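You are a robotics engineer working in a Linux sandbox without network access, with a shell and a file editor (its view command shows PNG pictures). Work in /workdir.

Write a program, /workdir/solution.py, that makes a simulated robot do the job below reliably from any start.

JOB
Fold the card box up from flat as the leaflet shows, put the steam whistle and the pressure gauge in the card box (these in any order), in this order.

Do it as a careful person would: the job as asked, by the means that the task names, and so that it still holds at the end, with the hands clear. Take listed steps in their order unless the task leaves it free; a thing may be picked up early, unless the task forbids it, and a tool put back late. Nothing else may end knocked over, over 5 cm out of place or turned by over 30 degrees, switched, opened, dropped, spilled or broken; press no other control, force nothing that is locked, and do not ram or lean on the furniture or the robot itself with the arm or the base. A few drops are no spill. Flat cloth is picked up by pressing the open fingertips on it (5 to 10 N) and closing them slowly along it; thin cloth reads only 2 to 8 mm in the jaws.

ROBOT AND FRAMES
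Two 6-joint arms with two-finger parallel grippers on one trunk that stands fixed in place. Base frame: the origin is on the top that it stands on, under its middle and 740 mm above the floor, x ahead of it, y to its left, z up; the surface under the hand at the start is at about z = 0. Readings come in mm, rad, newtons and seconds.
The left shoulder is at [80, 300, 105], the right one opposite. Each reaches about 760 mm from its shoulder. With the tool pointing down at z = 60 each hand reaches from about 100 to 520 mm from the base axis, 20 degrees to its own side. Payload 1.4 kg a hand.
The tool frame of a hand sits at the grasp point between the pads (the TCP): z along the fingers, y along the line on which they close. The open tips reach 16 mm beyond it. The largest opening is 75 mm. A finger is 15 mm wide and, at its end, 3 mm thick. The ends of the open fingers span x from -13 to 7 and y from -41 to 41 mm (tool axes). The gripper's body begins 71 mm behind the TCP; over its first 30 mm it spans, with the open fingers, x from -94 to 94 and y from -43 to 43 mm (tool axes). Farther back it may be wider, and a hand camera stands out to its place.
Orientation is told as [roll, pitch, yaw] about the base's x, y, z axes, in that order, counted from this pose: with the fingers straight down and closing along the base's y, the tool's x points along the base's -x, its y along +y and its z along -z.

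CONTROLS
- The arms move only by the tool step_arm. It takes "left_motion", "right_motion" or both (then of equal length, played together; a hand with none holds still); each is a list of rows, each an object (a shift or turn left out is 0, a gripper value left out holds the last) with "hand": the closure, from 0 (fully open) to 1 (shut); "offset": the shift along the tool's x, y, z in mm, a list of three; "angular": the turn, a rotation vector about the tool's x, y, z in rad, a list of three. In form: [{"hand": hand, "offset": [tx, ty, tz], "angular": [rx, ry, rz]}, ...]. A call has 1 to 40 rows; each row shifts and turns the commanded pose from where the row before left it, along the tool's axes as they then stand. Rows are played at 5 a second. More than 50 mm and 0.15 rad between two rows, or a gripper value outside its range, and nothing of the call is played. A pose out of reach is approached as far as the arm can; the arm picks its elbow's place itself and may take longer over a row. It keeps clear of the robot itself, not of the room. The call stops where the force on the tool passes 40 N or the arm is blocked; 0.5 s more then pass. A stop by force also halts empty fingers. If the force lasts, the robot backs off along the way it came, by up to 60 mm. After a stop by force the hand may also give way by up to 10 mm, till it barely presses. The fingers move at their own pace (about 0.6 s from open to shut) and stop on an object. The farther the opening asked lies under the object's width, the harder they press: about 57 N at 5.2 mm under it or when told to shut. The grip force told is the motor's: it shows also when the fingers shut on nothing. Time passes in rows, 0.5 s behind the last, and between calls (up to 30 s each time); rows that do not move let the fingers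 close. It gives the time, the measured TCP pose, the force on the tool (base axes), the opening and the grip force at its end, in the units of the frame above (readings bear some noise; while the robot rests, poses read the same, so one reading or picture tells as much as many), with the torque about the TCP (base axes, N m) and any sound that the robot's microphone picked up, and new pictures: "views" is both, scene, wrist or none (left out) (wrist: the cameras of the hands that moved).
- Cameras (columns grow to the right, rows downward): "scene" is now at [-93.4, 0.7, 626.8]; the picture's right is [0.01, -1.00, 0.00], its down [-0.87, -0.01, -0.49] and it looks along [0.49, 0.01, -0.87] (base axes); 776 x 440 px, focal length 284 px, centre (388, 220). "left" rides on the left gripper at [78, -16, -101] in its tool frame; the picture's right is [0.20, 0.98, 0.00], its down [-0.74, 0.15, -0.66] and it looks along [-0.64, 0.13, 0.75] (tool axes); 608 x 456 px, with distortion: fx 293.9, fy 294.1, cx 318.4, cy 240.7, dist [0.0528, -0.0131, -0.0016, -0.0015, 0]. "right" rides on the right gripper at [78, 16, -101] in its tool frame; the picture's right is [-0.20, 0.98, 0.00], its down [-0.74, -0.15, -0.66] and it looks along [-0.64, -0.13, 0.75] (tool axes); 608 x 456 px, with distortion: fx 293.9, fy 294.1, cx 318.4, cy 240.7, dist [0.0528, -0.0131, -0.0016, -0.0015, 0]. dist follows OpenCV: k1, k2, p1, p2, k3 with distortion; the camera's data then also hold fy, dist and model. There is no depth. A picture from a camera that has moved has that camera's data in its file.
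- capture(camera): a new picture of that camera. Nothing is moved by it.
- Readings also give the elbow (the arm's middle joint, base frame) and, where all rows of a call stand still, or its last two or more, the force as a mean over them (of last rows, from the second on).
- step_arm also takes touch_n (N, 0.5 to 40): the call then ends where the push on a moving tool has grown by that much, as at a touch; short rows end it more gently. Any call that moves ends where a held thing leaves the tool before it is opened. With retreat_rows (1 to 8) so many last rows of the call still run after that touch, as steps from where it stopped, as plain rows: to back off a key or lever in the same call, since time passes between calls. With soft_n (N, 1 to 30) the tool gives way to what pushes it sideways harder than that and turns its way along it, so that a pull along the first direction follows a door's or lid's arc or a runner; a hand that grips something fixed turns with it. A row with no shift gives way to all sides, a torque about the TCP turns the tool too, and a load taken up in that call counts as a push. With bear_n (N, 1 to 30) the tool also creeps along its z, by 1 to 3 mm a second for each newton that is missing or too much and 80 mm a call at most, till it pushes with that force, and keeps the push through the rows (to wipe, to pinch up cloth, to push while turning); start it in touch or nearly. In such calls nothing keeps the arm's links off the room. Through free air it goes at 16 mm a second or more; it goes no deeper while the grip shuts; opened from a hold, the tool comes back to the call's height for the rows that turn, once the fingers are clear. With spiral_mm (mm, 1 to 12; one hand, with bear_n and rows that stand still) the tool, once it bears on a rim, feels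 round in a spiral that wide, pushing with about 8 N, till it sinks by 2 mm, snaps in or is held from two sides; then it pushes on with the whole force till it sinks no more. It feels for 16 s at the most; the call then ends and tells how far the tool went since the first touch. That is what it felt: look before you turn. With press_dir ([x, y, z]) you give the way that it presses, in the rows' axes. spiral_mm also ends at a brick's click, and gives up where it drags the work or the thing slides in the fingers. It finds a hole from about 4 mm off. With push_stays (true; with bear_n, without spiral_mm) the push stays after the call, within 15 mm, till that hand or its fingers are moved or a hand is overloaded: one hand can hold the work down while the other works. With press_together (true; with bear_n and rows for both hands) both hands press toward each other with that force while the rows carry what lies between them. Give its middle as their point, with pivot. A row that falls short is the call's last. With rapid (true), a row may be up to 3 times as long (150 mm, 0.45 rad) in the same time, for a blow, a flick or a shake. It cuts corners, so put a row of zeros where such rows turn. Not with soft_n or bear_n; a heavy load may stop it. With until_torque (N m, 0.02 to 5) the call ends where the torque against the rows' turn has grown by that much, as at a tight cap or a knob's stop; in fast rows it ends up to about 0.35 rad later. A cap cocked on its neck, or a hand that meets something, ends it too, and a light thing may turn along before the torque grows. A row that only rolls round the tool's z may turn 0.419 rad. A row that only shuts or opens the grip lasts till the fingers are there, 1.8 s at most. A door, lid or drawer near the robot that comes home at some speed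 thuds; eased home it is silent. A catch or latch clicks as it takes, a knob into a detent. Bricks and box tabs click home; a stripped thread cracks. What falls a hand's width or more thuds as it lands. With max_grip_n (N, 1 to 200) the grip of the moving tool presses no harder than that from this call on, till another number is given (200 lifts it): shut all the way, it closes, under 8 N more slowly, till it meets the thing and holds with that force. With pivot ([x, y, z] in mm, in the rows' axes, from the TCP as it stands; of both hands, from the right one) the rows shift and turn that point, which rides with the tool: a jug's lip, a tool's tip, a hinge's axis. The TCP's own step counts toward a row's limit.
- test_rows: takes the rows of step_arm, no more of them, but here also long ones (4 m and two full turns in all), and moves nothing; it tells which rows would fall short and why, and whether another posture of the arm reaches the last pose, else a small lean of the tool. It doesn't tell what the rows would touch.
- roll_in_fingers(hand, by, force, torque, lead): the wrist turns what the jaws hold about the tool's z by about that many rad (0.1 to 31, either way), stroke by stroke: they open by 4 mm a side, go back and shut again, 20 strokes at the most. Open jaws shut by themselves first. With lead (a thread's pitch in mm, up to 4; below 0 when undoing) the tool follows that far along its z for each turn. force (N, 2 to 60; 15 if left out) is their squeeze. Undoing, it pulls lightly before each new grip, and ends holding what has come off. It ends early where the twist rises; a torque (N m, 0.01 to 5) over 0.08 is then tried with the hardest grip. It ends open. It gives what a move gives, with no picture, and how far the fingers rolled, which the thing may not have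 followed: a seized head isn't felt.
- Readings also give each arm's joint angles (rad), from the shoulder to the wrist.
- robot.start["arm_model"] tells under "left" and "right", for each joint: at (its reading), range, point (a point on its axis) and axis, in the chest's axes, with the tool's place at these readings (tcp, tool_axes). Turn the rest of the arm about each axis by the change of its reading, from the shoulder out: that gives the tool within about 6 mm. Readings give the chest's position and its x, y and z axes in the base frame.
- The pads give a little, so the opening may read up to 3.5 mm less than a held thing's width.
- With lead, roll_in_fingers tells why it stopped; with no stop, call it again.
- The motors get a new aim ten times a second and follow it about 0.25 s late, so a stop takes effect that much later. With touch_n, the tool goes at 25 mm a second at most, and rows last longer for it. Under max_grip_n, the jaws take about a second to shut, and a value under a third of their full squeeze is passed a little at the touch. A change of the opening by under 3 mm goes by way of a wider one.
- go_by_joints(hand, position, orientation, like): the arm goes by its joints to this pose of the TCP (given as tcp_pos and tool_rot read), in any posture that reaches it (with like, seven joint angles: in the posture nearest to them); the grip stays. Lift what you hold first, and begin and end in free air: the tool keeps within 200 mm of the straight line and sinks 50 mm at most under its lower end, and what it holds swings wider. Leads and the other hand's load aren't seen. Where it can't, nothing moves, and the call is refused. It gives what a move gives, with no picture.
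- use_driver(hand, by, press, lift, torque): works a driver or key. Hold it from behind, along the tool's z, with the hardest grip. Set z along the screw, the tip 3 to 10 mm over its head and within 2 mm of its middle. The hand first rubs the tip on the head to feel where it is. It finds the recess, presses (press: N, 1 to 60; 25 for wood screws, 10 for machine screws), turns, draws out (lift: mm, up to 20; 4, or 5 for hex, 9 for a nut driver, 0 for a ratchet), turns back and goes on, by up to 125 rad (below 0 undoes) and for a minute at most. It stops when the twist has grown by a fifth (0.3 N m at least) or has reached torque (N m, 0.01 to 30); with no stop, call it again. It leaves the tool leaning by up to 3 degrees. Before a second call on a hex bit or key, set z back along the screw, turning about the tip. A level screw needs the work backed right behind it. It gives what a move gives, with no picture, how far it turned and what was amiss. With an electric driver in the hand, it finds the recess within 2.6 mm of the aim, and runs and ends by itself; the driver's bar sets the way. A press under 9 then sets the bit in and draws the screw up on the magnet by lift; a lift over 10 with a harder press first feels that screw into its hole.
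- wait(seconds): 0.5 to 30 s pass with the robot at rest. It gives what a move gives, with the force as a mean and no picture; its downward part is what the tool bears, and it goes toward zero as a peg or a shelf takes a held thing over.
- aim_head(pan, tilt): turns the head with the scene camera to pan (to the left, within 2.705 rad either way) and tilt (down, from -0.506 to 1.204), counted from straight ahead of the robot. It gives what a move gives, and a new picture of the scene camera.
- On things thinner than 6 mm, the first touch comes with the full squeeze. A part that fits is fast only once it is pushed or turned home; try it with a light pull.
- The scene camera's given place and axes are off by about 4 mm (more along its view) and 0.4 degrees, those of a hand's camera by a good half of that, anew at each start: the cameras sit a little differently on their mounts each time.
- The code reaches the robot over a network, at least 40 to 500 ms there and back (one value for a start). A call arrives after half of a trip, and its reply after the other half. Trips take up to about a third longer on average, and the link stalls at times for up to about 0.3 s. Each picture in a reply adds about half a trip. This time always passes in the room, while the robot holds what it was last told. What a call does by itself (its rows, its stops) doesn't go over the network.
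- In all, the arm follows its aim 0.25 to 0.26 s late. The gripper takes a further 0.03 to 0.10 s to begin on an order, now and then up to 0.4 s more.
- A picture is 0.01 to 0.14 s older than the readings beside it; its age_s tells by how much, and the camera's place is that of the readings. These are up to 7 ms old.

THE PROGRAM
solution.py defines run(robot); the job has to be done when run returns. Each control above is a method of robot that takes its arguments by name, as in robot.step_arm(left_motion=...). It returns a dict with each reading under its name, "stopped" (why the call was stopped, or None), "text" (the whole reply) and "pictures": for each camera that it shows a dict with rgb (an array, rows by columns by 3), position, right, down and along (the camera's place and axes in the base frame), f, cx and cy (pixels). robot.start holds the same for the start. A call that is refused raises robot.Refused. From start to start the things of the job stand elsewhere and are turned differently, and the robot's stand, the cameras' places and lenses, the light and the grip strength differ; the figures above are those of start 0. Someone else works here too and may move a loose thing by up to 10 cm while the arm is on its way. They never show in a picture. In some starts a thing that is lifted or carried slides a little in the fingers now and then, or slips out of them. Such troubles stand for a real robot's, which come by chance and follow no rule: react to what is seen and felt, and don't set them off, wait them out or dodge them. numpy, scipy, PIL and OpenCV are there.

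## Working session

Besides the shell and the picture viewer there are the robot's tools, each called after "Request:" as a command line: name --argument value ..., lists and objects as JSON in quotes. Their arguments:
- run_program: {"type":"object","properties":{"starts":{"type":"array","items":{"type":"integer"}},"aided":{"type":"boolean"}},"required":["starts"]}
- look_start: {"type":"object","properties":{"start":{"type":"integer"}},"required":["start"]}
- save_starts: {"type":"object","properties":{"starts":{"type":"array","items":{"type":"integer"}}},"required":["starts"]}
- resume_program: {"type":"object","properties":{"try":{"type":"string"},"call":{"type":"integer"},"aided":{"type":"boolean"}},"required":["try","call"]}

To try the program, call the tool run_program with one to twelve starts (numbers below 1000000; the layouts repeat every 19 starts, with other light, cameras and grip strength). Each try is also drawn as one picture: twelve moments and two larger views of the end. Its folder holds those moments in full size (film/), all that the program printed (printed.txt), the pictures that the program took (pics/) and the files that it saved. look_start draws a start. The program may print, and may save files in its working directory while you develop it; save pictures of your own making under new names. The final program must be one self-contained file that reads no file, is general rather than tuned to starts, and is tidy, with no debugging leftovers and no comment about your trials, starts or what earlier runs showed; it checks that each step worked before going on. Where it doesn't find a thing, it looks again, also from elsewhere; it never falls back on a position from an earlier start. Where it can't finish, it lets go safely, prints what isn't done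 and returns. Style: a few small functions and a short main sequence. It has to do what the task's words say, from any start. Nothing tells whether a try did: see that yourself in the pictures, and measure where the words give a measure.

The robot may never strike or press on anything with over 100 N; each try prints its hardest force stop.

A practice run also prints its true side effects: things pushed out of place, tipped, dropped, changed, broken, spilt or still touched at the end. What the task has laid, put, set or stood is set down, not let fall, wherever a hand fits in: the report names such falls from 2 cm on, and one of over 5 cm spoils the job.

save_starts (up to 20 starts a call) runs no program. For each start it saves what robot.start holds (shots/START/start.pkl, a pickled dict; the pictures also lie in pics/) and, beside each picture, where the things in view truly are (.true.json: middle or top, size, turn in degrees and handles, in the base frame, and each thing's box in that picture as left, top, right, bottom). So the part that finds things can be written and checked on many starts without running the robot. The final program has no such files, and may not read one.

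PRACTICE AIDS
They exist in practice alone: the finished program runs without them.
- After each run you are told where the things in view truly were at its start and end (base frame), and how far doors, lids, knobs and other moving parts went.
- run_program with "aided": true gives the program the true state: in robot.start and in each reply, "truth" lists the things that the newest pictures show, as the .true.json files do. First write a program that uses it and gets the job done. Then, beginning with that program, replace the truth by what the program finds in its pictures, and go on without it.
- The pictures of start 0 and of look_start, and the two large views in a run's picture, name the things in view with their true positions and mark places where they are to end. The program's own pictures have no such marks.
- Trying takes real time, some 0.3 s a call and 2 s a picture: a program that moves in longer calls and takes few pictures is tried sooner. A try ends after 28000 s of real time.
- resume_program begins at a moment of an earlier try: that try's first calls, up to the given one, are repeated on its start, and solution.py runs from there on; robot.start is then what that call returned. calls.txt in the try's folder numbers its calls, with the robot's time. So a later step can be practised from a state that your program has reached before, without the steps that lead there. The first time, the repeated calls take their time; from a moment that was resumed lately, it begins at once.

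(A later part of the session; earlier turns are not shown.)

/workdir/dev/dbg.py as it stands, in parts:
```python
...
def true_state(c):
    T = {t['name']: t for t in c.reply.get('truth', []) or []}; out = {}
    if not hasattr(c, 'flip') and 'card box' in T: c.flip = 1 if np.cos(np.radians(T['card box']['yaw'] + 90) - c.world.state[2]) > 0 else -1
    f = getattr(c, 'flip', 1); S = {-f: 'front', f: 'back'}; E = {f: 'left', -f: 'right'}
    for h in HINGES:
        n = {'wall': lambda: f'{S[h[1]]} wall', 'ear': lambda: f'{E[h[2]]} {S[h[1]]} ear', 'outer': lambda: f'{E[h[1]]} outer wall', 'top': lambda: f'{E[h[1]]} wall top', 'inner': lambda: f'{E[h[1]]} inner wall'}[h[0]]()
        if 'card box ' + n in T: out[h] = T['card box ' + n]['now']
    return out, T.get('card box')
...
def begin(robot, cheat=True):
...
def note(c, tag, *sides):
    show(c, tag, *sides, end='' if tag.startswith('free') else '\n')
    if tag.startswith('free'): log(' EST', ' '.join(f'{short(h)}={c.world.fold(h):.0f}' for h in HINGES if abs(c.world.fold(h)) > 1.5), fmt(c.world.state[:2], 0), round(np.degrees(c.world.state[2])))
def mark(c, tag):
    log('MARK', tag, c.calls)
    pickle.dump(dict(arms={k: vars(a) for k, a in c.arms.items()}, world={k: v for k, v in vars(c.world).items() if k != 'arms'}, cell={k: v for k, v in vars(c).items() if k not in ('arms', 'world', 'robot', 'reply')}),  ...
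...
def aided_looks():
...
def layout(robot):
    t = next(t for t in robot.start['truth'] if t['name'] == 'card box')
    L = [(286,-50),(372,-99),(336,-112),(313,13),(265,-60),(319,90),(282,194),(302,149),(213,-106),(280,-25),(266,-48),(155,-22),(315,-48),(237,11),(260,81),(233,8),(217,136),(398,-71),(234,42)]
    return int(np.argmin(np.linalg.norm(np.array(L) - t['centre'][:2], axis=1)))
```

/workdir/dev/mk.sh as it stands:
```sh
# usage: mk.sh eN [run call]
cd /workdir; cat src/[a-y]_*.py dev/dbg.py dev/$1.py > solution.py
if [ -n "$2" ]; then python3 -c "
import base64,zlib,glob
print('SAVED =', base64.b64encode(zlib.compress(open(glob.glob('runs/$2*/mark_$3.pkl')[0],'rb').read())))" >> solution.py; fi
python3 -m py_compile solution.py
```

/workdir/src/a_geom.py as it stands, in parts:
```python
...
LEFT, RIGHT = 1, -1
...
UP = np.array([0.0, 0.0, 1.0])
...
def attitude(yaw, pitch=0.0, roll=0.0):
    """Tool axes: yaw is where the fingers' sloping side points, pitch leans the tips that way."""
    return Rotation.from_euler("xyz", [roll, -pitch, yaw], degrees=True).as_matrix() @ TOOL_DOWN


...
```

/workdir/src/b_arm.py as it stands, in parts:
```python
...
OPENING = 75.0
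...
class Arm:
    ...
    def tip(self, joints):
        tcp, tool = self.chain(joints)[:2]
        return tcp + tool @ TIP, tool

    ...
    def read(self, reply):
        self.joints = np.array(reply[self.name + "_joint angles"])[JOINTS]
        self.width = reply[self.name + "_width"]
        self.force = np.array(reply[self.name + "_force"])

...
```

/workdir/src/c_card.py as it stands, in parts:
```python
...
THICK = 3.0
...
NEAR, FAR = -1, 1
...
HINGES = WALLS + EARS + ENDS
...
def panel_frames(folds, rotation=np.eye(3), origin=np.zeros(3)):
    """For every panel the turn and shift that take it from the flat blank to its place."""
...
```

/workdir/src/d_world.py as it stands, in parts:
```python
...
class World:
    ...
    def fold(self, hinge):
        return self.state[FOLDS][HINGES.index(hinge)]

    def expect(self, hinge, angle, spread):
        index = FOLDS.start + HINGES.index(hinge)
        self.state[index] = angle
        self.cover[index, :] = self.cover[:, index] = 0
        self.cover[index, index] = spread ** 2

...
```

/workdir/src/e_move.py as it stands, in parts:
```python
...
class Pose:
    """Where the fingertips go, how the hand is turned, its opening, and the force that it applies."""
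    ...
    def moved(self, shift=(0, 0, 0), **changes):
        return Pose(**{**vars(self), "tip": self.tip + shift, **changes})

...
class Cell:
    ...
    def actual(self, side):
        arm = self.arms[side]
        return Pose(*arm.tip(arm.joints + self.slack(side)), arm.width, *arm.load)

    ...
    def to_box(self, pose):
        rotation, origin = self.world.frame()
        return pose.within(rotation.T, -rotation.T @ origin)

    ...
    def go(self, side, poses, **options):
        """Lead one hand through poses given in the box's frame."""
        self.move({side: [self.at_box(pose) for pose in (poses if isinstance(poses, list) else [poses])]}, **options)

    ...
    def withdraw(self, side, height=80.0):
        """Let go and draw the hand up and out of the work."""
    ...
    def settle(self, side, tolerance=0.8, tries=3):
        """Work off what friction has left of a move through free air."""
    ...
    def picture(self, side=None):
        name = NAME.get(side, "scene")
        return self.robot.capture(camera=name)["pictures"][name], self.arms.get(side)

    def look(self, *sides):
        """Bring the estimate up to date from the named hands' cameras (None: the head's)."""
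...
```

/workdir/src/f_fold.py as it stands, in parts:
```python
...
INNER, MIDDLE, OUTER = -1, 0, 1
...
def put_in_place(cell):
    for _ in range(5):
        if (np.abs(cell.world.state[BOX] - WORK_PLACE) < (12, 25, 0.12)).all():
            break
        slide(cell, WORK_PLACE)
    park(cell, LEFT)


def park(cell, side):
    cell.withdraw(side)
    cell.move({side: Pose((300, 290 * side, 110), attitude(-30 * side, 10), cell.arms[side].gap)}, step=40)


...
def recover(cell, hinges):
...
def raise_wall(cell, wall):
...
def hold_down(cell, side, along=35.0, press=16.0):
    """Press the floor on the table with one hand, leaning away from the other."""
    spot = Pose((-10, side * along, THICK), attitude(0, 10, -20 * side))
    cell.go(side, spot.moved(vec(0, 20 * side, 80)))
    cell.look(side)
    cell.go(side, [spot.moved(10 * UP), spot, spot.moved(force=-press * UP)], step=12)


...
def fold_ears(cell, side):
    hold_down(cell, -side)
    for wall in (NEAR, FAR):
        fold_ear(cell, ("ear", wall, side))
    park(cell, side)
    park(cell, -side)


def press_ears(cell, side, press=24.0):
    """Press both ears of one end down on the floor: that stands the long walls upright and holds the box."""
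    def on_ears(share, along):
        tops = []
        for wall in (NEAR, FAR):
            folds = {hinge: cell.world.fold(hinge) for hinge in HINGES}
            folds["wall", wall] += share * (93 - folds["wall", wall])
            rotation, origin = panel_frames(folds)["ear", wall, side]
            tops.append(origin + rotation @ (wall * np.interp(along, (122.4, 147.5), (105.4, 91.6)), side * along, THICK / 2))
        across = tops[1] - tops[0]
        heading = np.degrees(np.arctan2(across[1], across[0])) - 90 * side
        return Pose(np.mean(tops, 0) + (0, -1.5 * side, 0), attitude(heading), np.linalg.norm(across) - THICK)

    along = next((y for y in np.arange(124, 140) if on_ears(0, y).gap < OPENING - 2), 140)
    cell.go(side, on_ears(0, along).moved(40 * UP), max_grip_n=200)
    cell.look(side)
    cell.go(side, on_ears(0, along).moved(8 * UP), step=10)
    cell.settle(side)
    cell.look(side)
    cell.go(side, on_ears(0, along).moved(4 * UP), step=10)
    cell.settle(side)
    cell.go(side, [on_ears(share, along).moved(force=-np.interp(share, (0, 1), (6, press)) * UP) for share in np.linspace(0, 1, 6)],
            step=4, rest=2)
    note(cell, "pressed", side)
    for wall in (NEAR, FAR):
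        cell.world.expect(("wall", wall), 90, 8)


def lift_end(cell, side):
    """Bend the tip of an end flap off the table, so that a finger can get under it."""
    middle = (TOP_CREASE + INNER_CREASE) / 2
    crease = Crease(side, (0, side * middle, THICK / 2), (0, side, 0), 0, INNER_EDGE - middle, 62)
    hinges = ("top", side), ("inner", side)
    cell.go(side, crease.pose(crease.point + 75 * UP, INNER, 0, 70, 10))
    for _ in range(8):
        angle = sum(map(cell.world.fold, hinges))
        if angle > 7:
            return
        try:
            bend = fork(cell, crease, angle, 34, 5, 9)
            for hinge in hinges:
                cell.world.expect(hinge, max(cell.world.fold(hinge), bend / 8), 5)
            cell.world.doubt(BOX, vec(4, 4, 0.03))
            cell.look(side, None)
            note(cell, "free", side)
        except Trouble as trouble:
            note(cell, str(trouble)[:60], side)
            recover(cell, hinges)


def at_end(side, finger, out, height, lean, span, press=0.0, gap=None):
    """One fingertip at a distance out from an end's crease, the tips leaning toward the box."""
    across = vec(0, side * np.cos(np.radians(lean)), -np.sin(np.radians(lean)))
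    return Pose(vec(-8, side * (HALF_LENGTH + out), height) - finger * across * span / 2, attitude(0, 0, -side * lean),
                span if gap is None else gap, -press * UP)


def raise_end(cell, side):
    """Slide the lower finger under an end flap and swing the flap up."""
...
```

```bash
cd /workdir; grep -h -A2 -i "lay" runs/03[0-4]*/log.txt | cut -c1-190 | head -50; grep -n -A28 "def lay_over" runs/034_start0/solution.py
```

```text
[laying] 122s #95 | r (42,-2,14) e(4,-2,-4) F(4,-0,14) w=49 | F=98 box=254,-2,2,-83,0
[laid] 127s #96 | r (33,-4,6) e(9,-4,-2) F(0,-1,20) w=16 | F=142 efl=-11 efr=-11 box=254,-1,2,-83,0
[free] 132s #99 | r (61,-1,59) e(1,-2,-3) F(0,-0,-1) w=75 | F=78 box=252,-1,2,-83,0 EST F=78 (254,-1) 8
[laying] 140s #104 | r (39,-4,15) e(2,-4,-3) F(3,0,17) w=52 | F=104 box=253,-1,2,-83,0
[laid] 144s #105 | r (34,-4,7) e(12,-4,-0) F(0,-1,20) w=17 | F=143 efl=-14 efr=-14 box=252,-1,2,-83,0
[stopped in row 5 (right hand): the force on the tool passed ] 146s #106 | r (45,-3,23) e(0,0,0) F(-0,-1,2) w=44 | F=97 box=247,-1,2,-83,0
--
[laying] 224s #166 | r (-36,2,20) e(0,2,2) F(-5,-0,19) w=51 | N=108 F=82 box=242,-3,2,-82,0
[laid] 229s #167 | r (-34,2,14) e(-12,2,6) F(0,0,24) w=18 | N=146 F=82 enl=-21 enr=-21 box=241,-3,2,-82,0
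[free] 234s #170 | r (-54,-0,62) e(-2,-1,-1) F(1,0,-1) w=75 | N=82 F=82 enl=-6 enr=-6 box=242,-3,2,-82,0 EST N=81 F=82 enl=-5 enr=-6 (245,-2) 9
--
EXC Trouble('stopped in row 1 (right hand): the held thing left the tool; the commanded pose is now the measured one') [('run', 1024), ('main', 1054), ('roll_end', 955), ('push', 592), ('mov
--
[laying] 123s #95 | r (38,-4,14) e(2,-4,-4) F(4,-1,16) w=52 | F=105 box=245,-2,2,-80,0
[laid] 128s #96 | r (33,-6,8) e(11,-6,0) F(0,-1,21) w=18 | F=144 efl=-16 efr=-16 box=244,-2,2,-80,0
[free] 132s #99 | r (55,-1,61) e(-0,-2,-2) F(-0,0,-1) w=74 | F=81 efl=-3 efr=-3 box=241,-2,2,-80,0 EST F=80 (243,-2) 10
[laying] 140s #103 | r (38,-4,16) e(2,-4,-3) F(3,0,14) w=51 | F=104 efl=-3 efr=-3 box=242,-1,2,-80,0
[laid] 144s #104 | r (32,-5,8) e(10,-5,0) F(0,-1,20) w=18 | F=144 efl=-16 efr=-16 box=238,0,2,-81,0
[free] 149s #107 | r (57,-2,61) e(-0,-2,-1) F(-1,1,-2) w=75 | F=84 box=236,0,2,-81,0 EST F=83 (238,-0) 9
--
[laying] 238s #174 | r (-36,1,21) e(0,1,2) F(-4,-0,19) w=51 | N=107 F=83 box=267,-1,2,-81,0
[laid] 242s #175 | r (-35,2,15) e(-13,2,7) F(-0,-0,25) w=17 | N=146 F=83 enl=-20 enr=-20 box=267,-1,2,-81,0
[free] 247s #178 | r (-54,0,60) e(-2,0,-2) F(0,1,-2) w=74 | N=82 F=83 enl=-6 enr=-6 box=267,-1,2,-81,0 EST N=81 F=83 enl=-5 enr=-6 (270,-1) 9
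[laying] 258s #185 | r (-37,2,21) e(-1,2,2) F(-3,1,20) w=51 | N=106 F=83 enl=-6 enr=-6 box=267,-1,2,-81,0
[laid] 262s #186 | r (-29,3,16) e(-7,3,8) F(1,-0,26) w=18 | N=149 F=83 enl=-29 enr=-29 box=267,-1,2,-81,0
[stopped in row 2 (right hand): the force on the tool passed ] 263s #187 | r (-41,2,21) e(0,0,0) F(-0,1,2) w=28 | N=118 F=83 enl=-9 enr=-9 box=269,-1,2,-81,0
--
[laying] 162s #136 | r (31,5,18) e(-5,5,-1) F(1,2,21) w=51 | F=104 box=259,-14,2,84,0
[laid] 166s #137 | r (33,0,6) e(11,0,-2) F(2,1,20) w=17 | F=139 efl=-11 efr=-11 box=258,-14,2,84,0
[free] 171s #140 | r (58,-4,59) e(2,-3,-3) F(-0,-2,-1) w=75 | F=79 box=254,-14,2,84,0 EST F=78 (252,-13) -6
[laying] 181s #147 | r (31,3,16) e(-6,3,-2) F(1,2,20) w=52 | F=106 box=254,-14,2,84,0
[stopped in row 11 (right hand): the held thing left the tool] 184s #148 | r (43,6,21) e(0,0,0) F(1,2,2) w=15 | F=111 box=242,-10,2,84,0
[free recovered] 189s #154 | F=80 box=217,-7,2,86,0 EST F=79 (215,-7) -4
[laying] 197s #158 | r (30,2,18) e(-6,2,-1) F(1,2,21) w=51 | F=106 box=218,-8,2,86,0
[laid] 201s #159 | r (33,-1,8) e(11,-1,0) F(2,3,19) w=17 | F=140 efl=-11 efr=-11 box=218,-8,2,86,0
[free] 206s #162 | r (58,-3,60) e(3,-2,-1) F(0,-1,-0) w=75 | F=82 box=214,-7,2,86,0 EST F=81 (211,-7) -4
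[laying] 215s #168 | r (32,2,18) e(-4,2,-1) F(-0,2,20) w=52 | F=105 box=214,-7,2,86,0
[stopped in row 11 (right hand): the held thing left the tool] 218s #169 | r (43,3,21) e(0,0,0) F(1,-0,2) w=20 | F=109 box=202,-5,2,86,0
[free recovered] 222s #175 | F=82 box=178,-4,2,88,0 EST F=81 (176,-4) -2
EXC Trouble("stopped in row 8 (right hand): the arm was blocked (arm near the robot's body); the commanded pose is now the measured one") [('run', 1023), ('main', 1048), ('raise_wall', 824),
--
[laying] 175s #135 | r (36,1,17) e(-0,1,-1) F(2,1,18) w=51 | F=102 box=241,-6,2,-90,0
[laid] 180s #136 | r (34,-1,7) e(12,-1,-1) F(2,1,19) w=17 | F=139 efl=-10 efr=-10 box=239,-6,2,-90,0
[free] 184s #139 | r (64,-3,60) e(4,-3,-3) F(-0,-0,-1) w=75 | F=79 box=232,-6,2,-90,0 EST F=78 (232,-6) 0
[laying] 195s #146 | r (35,1,18) e(-1,1,-0) F(2,1,19) w=51 | F=104 box=233,-6,2,-90,0
[laid] 199s #147 | r (35,-1,8) e(12,-1,1) F(2,1,19) w=18 | F=140 efl=-12 efr=-12 box=232,-6,2,-90,0
[free] 204s #150 | r (60,-3,60) e(3,-4,-3) F(-1,-1,-1) w=75 | F=82 box=227,-6,2,-90,0 EST F=81 (227,-6) 0
[laying] 215s #157 | r (36,3,18) e(-0,3,-1) F(2,1,18) w=51 | F=103 box=228,-6,2,-90,0
[laid] 219s #158 | r (36,1,8) e(14,1,0) F(2,1,20) w=18 | F=140 efl=-11 efr=-11 box=228,-6,2,-90,0
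[free] 224s #161 | r (61,-4,61) e(5,-6,-2) F(-0,0,-1) w=75 | F=82 box=222,-6,2,-90,0 EST F=82 (222,-7) 0
799:def lay_over(cell, crease, angle, bend, pitch):
800-    """One finger holds the floor down; the other lays a standing wall far over it."""
801-    side, inset = crease.side, min(47.0, 66 - crease.flap * np.cos(np.radians(angle)))
802-    foot = crease.point - inset * crease.out + UP * THICK / 2
803-
804-    def pose(out, height, press=0.0):
805-        lean, span = np.degrees(np.arctan2(height - THICK, out + inset)), np.hypot(height - THICK, out + inset)
806-        return crease.pose(foot + UP * lean / 25, INNER, lean, min(span, OPENING), np.interp(lean, (0, 35), (6, pitch)), -press * UP)
807-
808-    def behind(angle, press):
809-        radius = np.interp(angle, (90, 160), (30, 33))
810-        out, height = radius * np.cos(np.radians(angle - 3)), radius * np.sin(np.radians(angle - 3)) + THICK / 2
811-        return pose(out + np.interp(angle, (90, 130), (12, 0)), height, press).moved(torque=(0, 0, 0))
812-
813-    wide = OPENING - inset
814-    cell.go(side, [pose(wide, THICK).moved(60 * UP), pose(wide, THICK).moved(15 * UP)])
815-    cell.look(side)
816-    cell.go(side, pose(wide, THICK).moved(4 * UP), step=5)
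817-    cell.settle(side)
818-    way = [pose(wide, THICK, 12), pose(wide - 8, 20, 14), behind(90, 16), behind(110, 18), behind(130, 20), behind(145, 22)]
819-    cell.go(side, [pose(wide, THICK)] + way[:4], step=6, max_grip_n=30)
820-    note(cell, "laying", side)
821-    cell.go(side, way[4:] + [behind(bend, 24)], step=4, rest=5)
822-    note(cell, "laid", side)
823-    cell.go(side, way[::-1] + [pose(wide, THICK), pose(wide, THICK).moved(60 * UP)], step=15)
824-    return bend
825-
826-
827-def recover(cell, hinges):
```

```bash
cd /workdir; sed -n '/MARK walls/,$p' runs/034_start15/log.txt | sed 's/ EST.*//' | cut -c1-200 | head -90
```

```text
MARK walls 200
[ear] 306s #207 | r (-42,-65,19) e(2,-4,-0) F(-1,-1,0) w=0 | N=73 F=81 enr=145 box=261,2,2,90,0
[free ear] 310s #210 | r (-29,-106,81) e(-0,-3,-1) F(-0,-0,-1) w=0 | N=73 F=81 enr=77 box=261,2,2,90,0
[ear] 324s #214 | r (43,-67,18) e(-1,-7,-0) F(-1,-3,1) w=0 | N=73 F=74 enr=77 efr=152 box=261,2,2,90,0
[free ear] 328s #217 | r (28,-107,76) e(-2,-3,0) F(-0,-0,-1) w=0 | N=73 F=74 enr=77 efr=80 box=261,2,2,90,0
[ear] 354s #227 | l (-44,60,18) e(3,-0,-2) F(1,2,1) w=0 | N=68 F=74 enl=162 enr=77 efr=80 box=260,2,2,90,0
[free ear] 358s #230 | l (-37,103,86) e(-0,1,-2) F(-0,-1,-1) w=0 | N=68 F=74 enl=87 enr=77 efr=80 box=260,2,2,90,0
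[ear] 372s #234 | l (45,65,15) e(-4,6,-5) F(-1,1,0) w=0 | N=68 F=71 enl=87 efl=157 enr=77 efr=80 box=260,2,2,90,0
[free ear] 376s #237 | l (30,105,78) e(-2,1,-2) F(0,-0,-0) w=0 | N=68 F=70 enl=87 efl=83 enr=77 efr=80 box=260,2,2,90,0
MARK ears 241
[gripped] 396s #250 | r (-2,-167,0) e(-2,-2,-1) F(-1,-1,10) w=56 | N=68 F=70 enl=87 efl=83 enr=77 efr=80 box=259,0,2,90,0
[rolled 34] 401s #253 | r (-1,-158,12) e(-1,-1,-4) F(-4,-5,12) w=42 | N=68 F=74 enl=86 efl=83 enr=77 efr=97 ir=8 box=263,5,2,89,0
[free] 405s #256 | r (-5,-182,65) e(0,-2,0) F(1,2,1) w=70 | N=68 F=76 enl=86 efl=83 enr=77 efr=80 ir=8 box=263,8,2,90,0
  look failed (-1,) 98 229
[under] 419s #263 | r (-10,-195,17) e(-2,-2,1) F(0,-1,6) w=36 | N=68 F=76 enl=86 efl=83 enr=77 efr=80 ir=8 box=263,8,2,90,0
[in] 420s #264 | r (-9,-178,15) e(-1,-4,-1) F(1,-2,2) w=37 | N=68 F=76 enl=86 efl=83 enr=77 efr=80 ir=8 box=263,8,2,90,0
[up] 424s #265 | r (-8,-93,96) e(0,-6,-4) F(-2,-2,0) w=37 | N=68 F=76 enl=86 efl=83 enr=81 efr=83 or=70 tr=8 ir=20 box=263,8,2,90,0
  look failed (-1, None) 203 429
[free] 426s #268 | r (-10,-193,66) e(-2,-1,2) F(-1,-0,-1) w=37 | N=68 F=76 enl=86 efl=83 enr=77 efr=80 or=32 ir=11 box=263,8,2,90,0
[V1] 434s #270 | r (-8,-76,47) e(-0,4,21) F(-1,-4,14) w=30 | N=69 F=76 enl=86 efl=83 enr=94 efr=96 or=92 tr=12 ir=88 box=263,8,2,90,0
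[shut] 437s #271 | r (-7,-79,47) e(1,11,21) F(0,0,8) w=30 | N=70 F=76 enl=86 efl=83 enr=92 efr=92 or=91 tr=13 ir=90 box=263,8,2,90,0
[down] 439s #272 | r (-9,-82,36) e(-1,8,21) F(-1,-1,35) w=29 | N=71 F=76 enl=86 efl=83 enr=92 efr=94 or=91 tr=13 ir=97 box=263,8,2,90,0
[stopped in row 4 (right hand): the force on the tool passed ] 440s #273 | r (-12,-80,43) e(0,0,0) F(1,-0,4) w=35 | N=72 F=76 enl=86 efl=83 enr=89 efr=89 or=88 tr=20 ir=91 box=261,6,2,89,0
EXC Trouble('a pose was out of reach') [('run', 1045), ('main', 1144), ('end', 1134), ('recover', 829), ('withdraw', 638), ('move', 590), ('play', 621)] end(c, RIGHT, (1, 2, 3, 4, 5)); end(c, LEFT, (5
```

```bash
cd /workdir; grep -H -E "t[rl]=(4[0-9]|[5-9][0-9]) " runs/0[23]*/log.txt | sed 's/ EST.*//; s/runs\///; s/\/log.txt//; s/ #[0-9]*//; s/ box=.*//' | cut -c1-190 | head -60; python3 -c "import mujoco" 2>&1 | tail -1
```

```text
028_start0:[(-38, 43)] 426s | r (-8,-78,38) e(-0,-2,4) F(-0,-2,3) w=44 | N=78 F=78 enl=77 efl=78 enr=107 efr=108 or=94 tr=56 ir=37
030_start0:[(-40, 43)] 412s | r (-7,-78,35) e(1,-4,1) F(-1,-3,4) w=46 | N=76 F=77 enl=77 efl=79 enr=102 efr=104 or=93 tr=44 ir=55
031_start0:[(-38, 62)] 421s | r (-8,-80,42) e(-0,-5,-2) F(-2,-2,2) w=54 | N=78 F=77 enl=77 efl=79 enr=110 efr=108 or=94 tr=42 ir=28
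031_start0:[(-40, 43)] 423s | r (-7,-79,35) e(1,-5,1) F(-0,-3,5) w=46 | N=78 F=77 enl=77 efl=79 enr=104 efr=102 or=93 tr=52 ir=47
031_start0:[(-36, 28)] 426s | r (-6,-82,20) e(2,-5,-5) F(-0,0,1) w=39 | N=78 F=78 enl=77 efl=79 enr=89 efr=89 or=88 tr=40 ir=95
031_start0:[stopped in row 4 (right hand): the held thing left] 427s | r (-6,-87,19) e(0,0,0) F(1,0,1) w=30 | N=79 F=79 enl=77 efl=79 enr=89 efr=89 or=89 tr=40 ir=107
031_start0:[(-27, 20)] 429s | r (-6,-85,19) e(2,-5,-0) F(-1,-2,3) w=29 | N=80 F=80 enl=77 efl=79 enr=89 efr=89 or=89 tr=40 ir=107
031_start0:[(-17, 16)] 431s | r (-6,-92,18) e(2,-6,2) F(1,-3,3) w=19 | N=81 F=81 enl=77 efl=79 enr=90 efr=90 or=90 tr=47 ir=116
031_start0:[(-9, 14)] 433s | r (-6,-96,15) e(2,-7,1) F(0,-2,3) w=8 | N=82 F=82 enl=77 efl=79 enr=90 efr=90 or=91 tr=56 ir=123
031_start0:[down] 434s | r (-5,-97,14) e(3,-7,0) F(-0,-1,13) w=8 | N=82 F=82 enl=77 efl=79 enr=90 efr=90 or=91 tr=57 ir=122
031_start0:[open] 437s | r (-6,-94,15) e(2,-3,1) F(1,1,0) w=26 | N=82 F=82 enl=77 efl=79 enr=89 efr=89 or=89 tr=48 ir=112
031_start0:[(-40, 43)] 513s | l (-8,74,36) e(-0,0,2) F(-1,2,5) w=46 | N=80 F=80 enl=98 efl=98 enr=78 efr=78 ol=92 tl=63 il=43 or=45 tr=30 ir=70
031_start0:[(-36, 28)] 514s | l (-7,72,23) e(1,-4,-2) F(-1,1,3) w=39 | N=80 F=80 enl=93 efl=93 enr=78 efr=78 ol=90 tl=59 il=77 or=45 tr=30 ir=70
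031_start0:[(-27, 20)] 516s | l (-7,73,18) e(1,-8,-1) F(-1,0,2) w=29 | N=81 F=81 enl=89 efl=89 enr=78 efr=78 ol=88 tl=58 il=91 or=45 tr=30 ir=70
031_start0:[stopped in row 3 (left hand): the held thing left ] 517s | l (-6,77,18) e(0,0,0) F(1,-0,-1) w=19 | N=81 F=81 enl=89 efl=89 enr=78 efr=78 ol=89 tl=54 il=108 or=45 tr=30 ir=70
031_start0:[stopped in row 5 (left hand): the held thing left ] 519s | l (-6,77,17) e(0,0,0) F(2,0,1) w=19 | N=82 F=82 enl=89 efl=89 enr=78 efr=78 ol=89 tl=54 il=108 or=45 tr=30 ir=70
031_start0:[(-17, 16)] 520s | l (-6,79,17) e(2,-7,1) F(-0,-3,4) w=19 | N=82 F=82 enl=89 efl=89 enr=78 efr=78 ol=89 tl=55 il=109 or=45 tr=30 ir=70
031_start0:[(-9, 14)] 522s | l (-6,83,16) e(2,-6,2) F(0,-4,4) w=8 | N=82 F=82 enl=90 efl=90 enr=79 efr=79 ol=91 tl=56 il=123 or=45 tr=30 ir=70
031_start0:[down] 524s | l (-5,83,16) e(3,-7,2) F(1,-4,14) w=8 | N=82 F=82 enl=90 efl=90 enr=79 efr=79 ol=91 tl=57 il=122 or=45 tr=30 ir=70
031_start0:[open] 526s | l (-6,84,16) e(2,-7,2) F(1,-3,1) w=26 | N=82 F=82 enl=90 efl=90 enr=79 efr=79 ol=90 tl=52 il=113 or=45 tr=30 ir=70
033_start0:[(-17, 16)] 74s | r (-4,-65,30) e(4,21,14) F(-1,1,10) w=20 | or=141 tr=44 ir=24
033_start0:[down] 78s | r (-1,-61,29) e(7,29,15) F(-2,3,18) w=0 | or=146 tr=45 ir=14
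033_start0:[under] 125s | l (-8,196,17) e(-0,2,1) F(1,5,7) w=37 | il=6 or=140 tr=46 ir=27
033_start0:[in] 126s | l (-4,183,17) e(4,9,1) F(1,10,10) w=37 | il=6 or=140 tr=46 ir=27
033_start0:[up] 130s | l (-9,90,96) e(-1,2,-4) F(-3,2,-2) w=37 | ol=71 tl=8 il=16 or=140 tr=46 ir=27
033_start0:[free] 132s | l (-9,193,62) e(-1,1,-1) F(-2,-1,0) w=37 | ol=33 il=9 or=140 tr=46 ir=27
033_start0:[(-14, 80)] 137s | l (-10,94,59) e(-2,-2,2) F(0,1,2) w=56 | ol=95 tl=5 il=13 or=140 tr=46 ir=27
033_start0:[(-38, 62)] 139s | l (-9,73,45) e(-1,-2,2) F(-1,1,1) w=54 | ol=119 tl=4 il=12 or=140 tr=46 ir=27
033_start0:[(-40, 43)] 141s | l (-8,71,32) e(0,-3,-2) F(-1,-0,2) w=46 | ol=137 tl=2 il=10 or=140 tr=46 ir=27
033_start0:[(-36, 28)] 143s | l (-8,73,30) e(0,-3,5) F(-1,2,8) w=40 | ol=141 il=9 or=140 tr=46 ir=27
033_start0:[(-27, 20)] 144s | l (-7,69,31) e(1,-11,12) F(-1,2,11) w=30 | ol=141 il=9 or=140 tr=46 ir=27
033_start0:[(-17, 16)] 145s | l (-6,81,21) e(2,-5,5) F(-0,1,4) w=18 | ol=138 il=9 or=140 tr=46 ir=27
033_start0:[(-9, 14)] 147s | l (-3,86,19) e(5,-4,5) F(1,-2,5) w=0 | ol=108 il=9 or=140 tr=46 ir=27
033_start0:[down] 148s | l (-3,86,17) e(5,-3,3) F(-2,-1,13) w=0 | ol=108 il=10 or=140 tr=46 ir=27
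033_start0:[open] 152s | l (-5,95,20) e(3,4,6) F(1,-0,2) w=26 | ol=120 il=6 or=140 tr=46 ir=27
033_start0:[free] 154s | l (-5,95,73) e(3,5,-2) F(0,-0,-1) w=26 | ol=96 il=9 or=140 tr=46 ir=27
033_start9:[(-38, 62)] 1053s | r (-10,-77,44) e(-2,-2,0) F(-1,-3,1) w=54 | N=77 F=78 enl=79 efl=82 enr=106 efr=108 or=94 tr=51 ir=20
033_start9:[(-40, 43)] 1055s | r (-10,-75,37) e(-2,-1,4) F(-1,-3,6) w=46 | N=77 F=78 enl=79 efl=82 enr=101 efr=102 or=93 tr=51 ir=49
033_start9:[(-36, 28)] 1057s | r (-9,-72,25) e(-1,4,-0) F(-1,-0,2) w=39 | N=77 F=78 enl=79 efl=82 enr=90 efr=90 or=88 tr=44 ir=87
033_start9:[(-27, 20)] 1058s | r (-9,-75,23) e(-1,5,4) F(-1,0,5) w=30 | N=78 F=78 enl=79 efl=82 enr=89 efr=89 or=88 tr=40 ir=101
033_start9:[(-17, 16)] 1060s | r (-9,-79,22) e(-1,7,6) F(-0,-1,7) w=22 | N=79 F=80 enl=79 efl=82 enr=89 efr=89 or=89 tr=41 ir=112
033_start9:[(-9, 14)] 1062s | r (-8,-85,21) e(0,4,7) F(-1,2,5) w=9 | N=81 F=81 enl=79 efl=82 enr=90 efr=90 or=91 tr=52 ir=124
033_start9:[down] 1064s | r (-8,-86,20) e(-0,4,6) F(-0,3,14) w=8 | N=82 F=82 enl=79 efl=82 enr=90 efr=90 or=91 tr=57 ir=123
033_start9:[open] 1067s | r (-7,-85,19) e(1,5,5) F(-1,1,2) w=26 | N=82 F=82 enl=79 efl=82 enr=89 efr=89 or=89 tr=48 ir=113
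033_start9:[(-38, 62)] 1126s | l (-10,78,44) e(-2,3,0) F(-1,2,3) w=54 | N=80 F=80 enl=107 efl=106 enr=81 efr=79 ol=93 tl=49 il=25 or=46 tr=30 ir=70
033_start9:[(-40, 43)] 1128s | l (-9,74,36) e(-1,0,3) F(-2,3,5) w=46 | N=80 F=80 enl=99 efl=99 enr=81 efr=79 ol=92 tl=64 il=42 or=46 tr=30 ir=70
033_start9:[(-36, 28)] 1130s | l (-7,73,22) e(1,-3,-3) F(-2,-0,1) w=39 | N=81 F=80 enl=89 efl=89 enr=81 efr=79 ol=87 tl=63 il=77 or=46 tr=30 ir=70
033_start9:[(-27, 20)] 1132s | l (-7,74,18) e(1,-7,-1) F(-0,0,2) w=29 | N=81 F=81 enl=89 efl=89 enr=81 efr=79 ol=88 tl=61 il=89 or=46 tr=30 ir=70
033_start9:[(-17, 16)] 1133s | l (-7,78,17) e(1,-8,1) F(-1,-0,2) w=20 | N=82 F=82 enl=89 efl=89 enr=81 efr=79 ol=89 tl=60 il=102 or=46 tr=30 ir=70
033_start9:[(-9, 14)] 1134s | l (-6,83,16) e(2,-7,2) F(2,-5,5) w=8 | N=82 F=82 enl=90 efl=90 enr=81 efr=80 ol=90 tl=62 il=118 or=46 tr=30 ir=70
033_start9:[down] 1136s | l (-6,83,16) e(2,-7,2) F(1,-3,14) w=8 | N=83 F=83 enl=90 efl=90 enr=81 ol=90 tl=62 il=118 or=46 tr=30 ir=70
033_start9:[open] 1140s | l (-7,84,16) e(1,-6,2) F(0,-1,2) w=27 | N=83 F=83 enl=89 efl=89 enr=81 ol=89 tl=56 il=110 or=46 tr=30 ir=70
```

```bash
cd /workdir; python3 - <<'P'
import re
s=open('src/f_fold.py').read()
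a=s.index('def press_ears'); b=s.index('def lift_end')
s=s[:a]+'''def press_ears(cell, side, press=22.0, inward=120.0):
    """Draw both ears of one end inward and press them on the floor: that stands the long walls upright."""
    def on_ears(share, along):
        tops = []
        for wall in (NEAR, FAR):
            folds = {hinge: cell.world.fold(hinge) for hinge in HINGES}
            folds["wall", wall] += max(0, share - 0.2) / 0.8 * (92 - folds["wall", wall])
            folds["ear", wall, side] += share * (inward - folds["ear", wall, side])
            rotation, origin = panel_frames(folds)["ear", wall, side]
            tops.append(origin + rotation @ (wall * np.interp(along, (122.4, 147.5), (105.4, 91.6)), side * along, THICK / 2))
        across = tops[1] - tops[0]
        return Pose(np.mean(tops, 0) + (0, 1.5 * side, 0), attitude(-90 * side), np.linalg.norm(across[:2]) - THICK)

    along = next((y for y in np.arange(128, 142) if on_ears(0, y).gap < OPENING - 2), 142)
    cell.go(side, on_ears(0, along).moved(40 * UP), max_grip_n=200)
    for height in (12, 5):
        cell.look(side)
        cell.go(side, on_ears(0, along).moved(height * UP), step=10)
        cell.settle(side)
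    bias = np.zeros(3)
    for share, force in ((0, 4), (0.2, 6), (0.45, 9), (0.7, 11), (1, 13), (1, 17), (1, press), (1, press), (1, press)):
        pose = on_ears(share, along).moved(force=-force * UP)
        cell.go(side, pose.moved(bias), step=4, rest=2)
        bias += 0.6 * (pose.tip - cell.to_box(cell.actual(side)).tip) * (1, 1, 0)
        note(cell, f"press {share} {force} {pose.tip.round()} {pose.gap:.0f}", side)
    for wall in (NEAR, FAR):
        cell.world.expect(("wall", wall), 90, 8)
        cell.world.expect(("ear", wall, side), inward, 10)


'''+s[b:]
open('src/f_fold.py','w').write(s)
P
cat > dev/e21.py <<'P'
def clicked(c, side):
    c.picture(None)
    f = true_state(c)[0]
    return f.get(('outer', side), 0) > 80 and f.get(('top', side), 0) > 60
def roll(cell, side, variant):
    steps = [(-14, 80, 54, 56), (-38, 62, 42, 54, 1), (-40, 43, 25, 46, 4), (-36, 28, 10, 39, 5), (-27, 20, 3, 29, 4), (-17, 16, 0, 19, 3), (-9, 14, 0, 11, 2, 0)]
    P = lambda *a: at_end(side, INNER, *a)
    cell.go(side, [P(*step) for step in ((105, 52, 52, 40), (66, 56, 52, 40), (24, 82, 54, 48))], step=15, max_grip_n=200)
    for step in steps:
        cell.go(side, P(*step), step=8, rest=2); note(cell, str(step[:2]), side)
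    cell.go(side, P(*step), rest=4); note(cell, 'shut', side, -side)
    cell.picture(side)
    if variant == 1:
        for lean in (-12, 0, 12, 0):
            cell.go(side, P(-9, 14, lean, 11, 10, 0), step=4, rest=2); note(cell, f'lean {lean}', side)
    cell.go(side, P(-9, 14, 0, 11, 0, 0))
    cell.go(side, P(-16, 14, 0, 26), rest=3); note(cell, 'open', side)
    cell.go(side, P(-16, 75, 0, 26), step=15)
    cell.go(side, P(105, 85, 40, 40))
    note(cell, "free", side, -side)
    return clicked(cell, side)
def main(robot):
    c = begin(robot); aided_looks(); L = layout(robot)
    put_in_place(c)
    raise_wall(c, FAR); raise_wall(c, NEAR); park(c, RIGHT); put_in_place(c); park(c, RIGHT); mark(c, 'walls')
    fold_ears(c, RIGHT); fold_ears(c, LEFT); c.look(None); mark(c, 'ears')
    held = False
    for side in (RIGHT, LEFT):
        lift_end(c, side)
        c.go(side, Pose((0, 200 * side, 70), attitude(0, 10), 36))
        hold_down(c, -side); raise_end(c, side)
        for variant in (0, 1, 1):
            try:
                if not held:
                    c.withdraw(-side); press_ears(c, -side, *{0: (22, 120), 9: (16, 120), 10: (22, 135), 15: (26, 110)}.get(L, (20, 125)))
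                elif variant: c.withdraw(-side); hold_down(c, -side)
                if roll(c, side, variant): held = True; break
            except Trouble as t:
                note(c, str(t)[:60], side); recover(c, []); park(c, side)
        park(c, side); park(c, -side); c.look(None); note(c, 'free done')
        if not held: return
P
sh dev/mk.sh e21; python3 dev/dry.py 0
```

```text
156 lines; 382 calls

[free done] 382s #382 |  EST N=90 F=90 enl=120 efl=120 enr=86 efr=86 or=35 tr=4 ir=10 (257,0) 0
```

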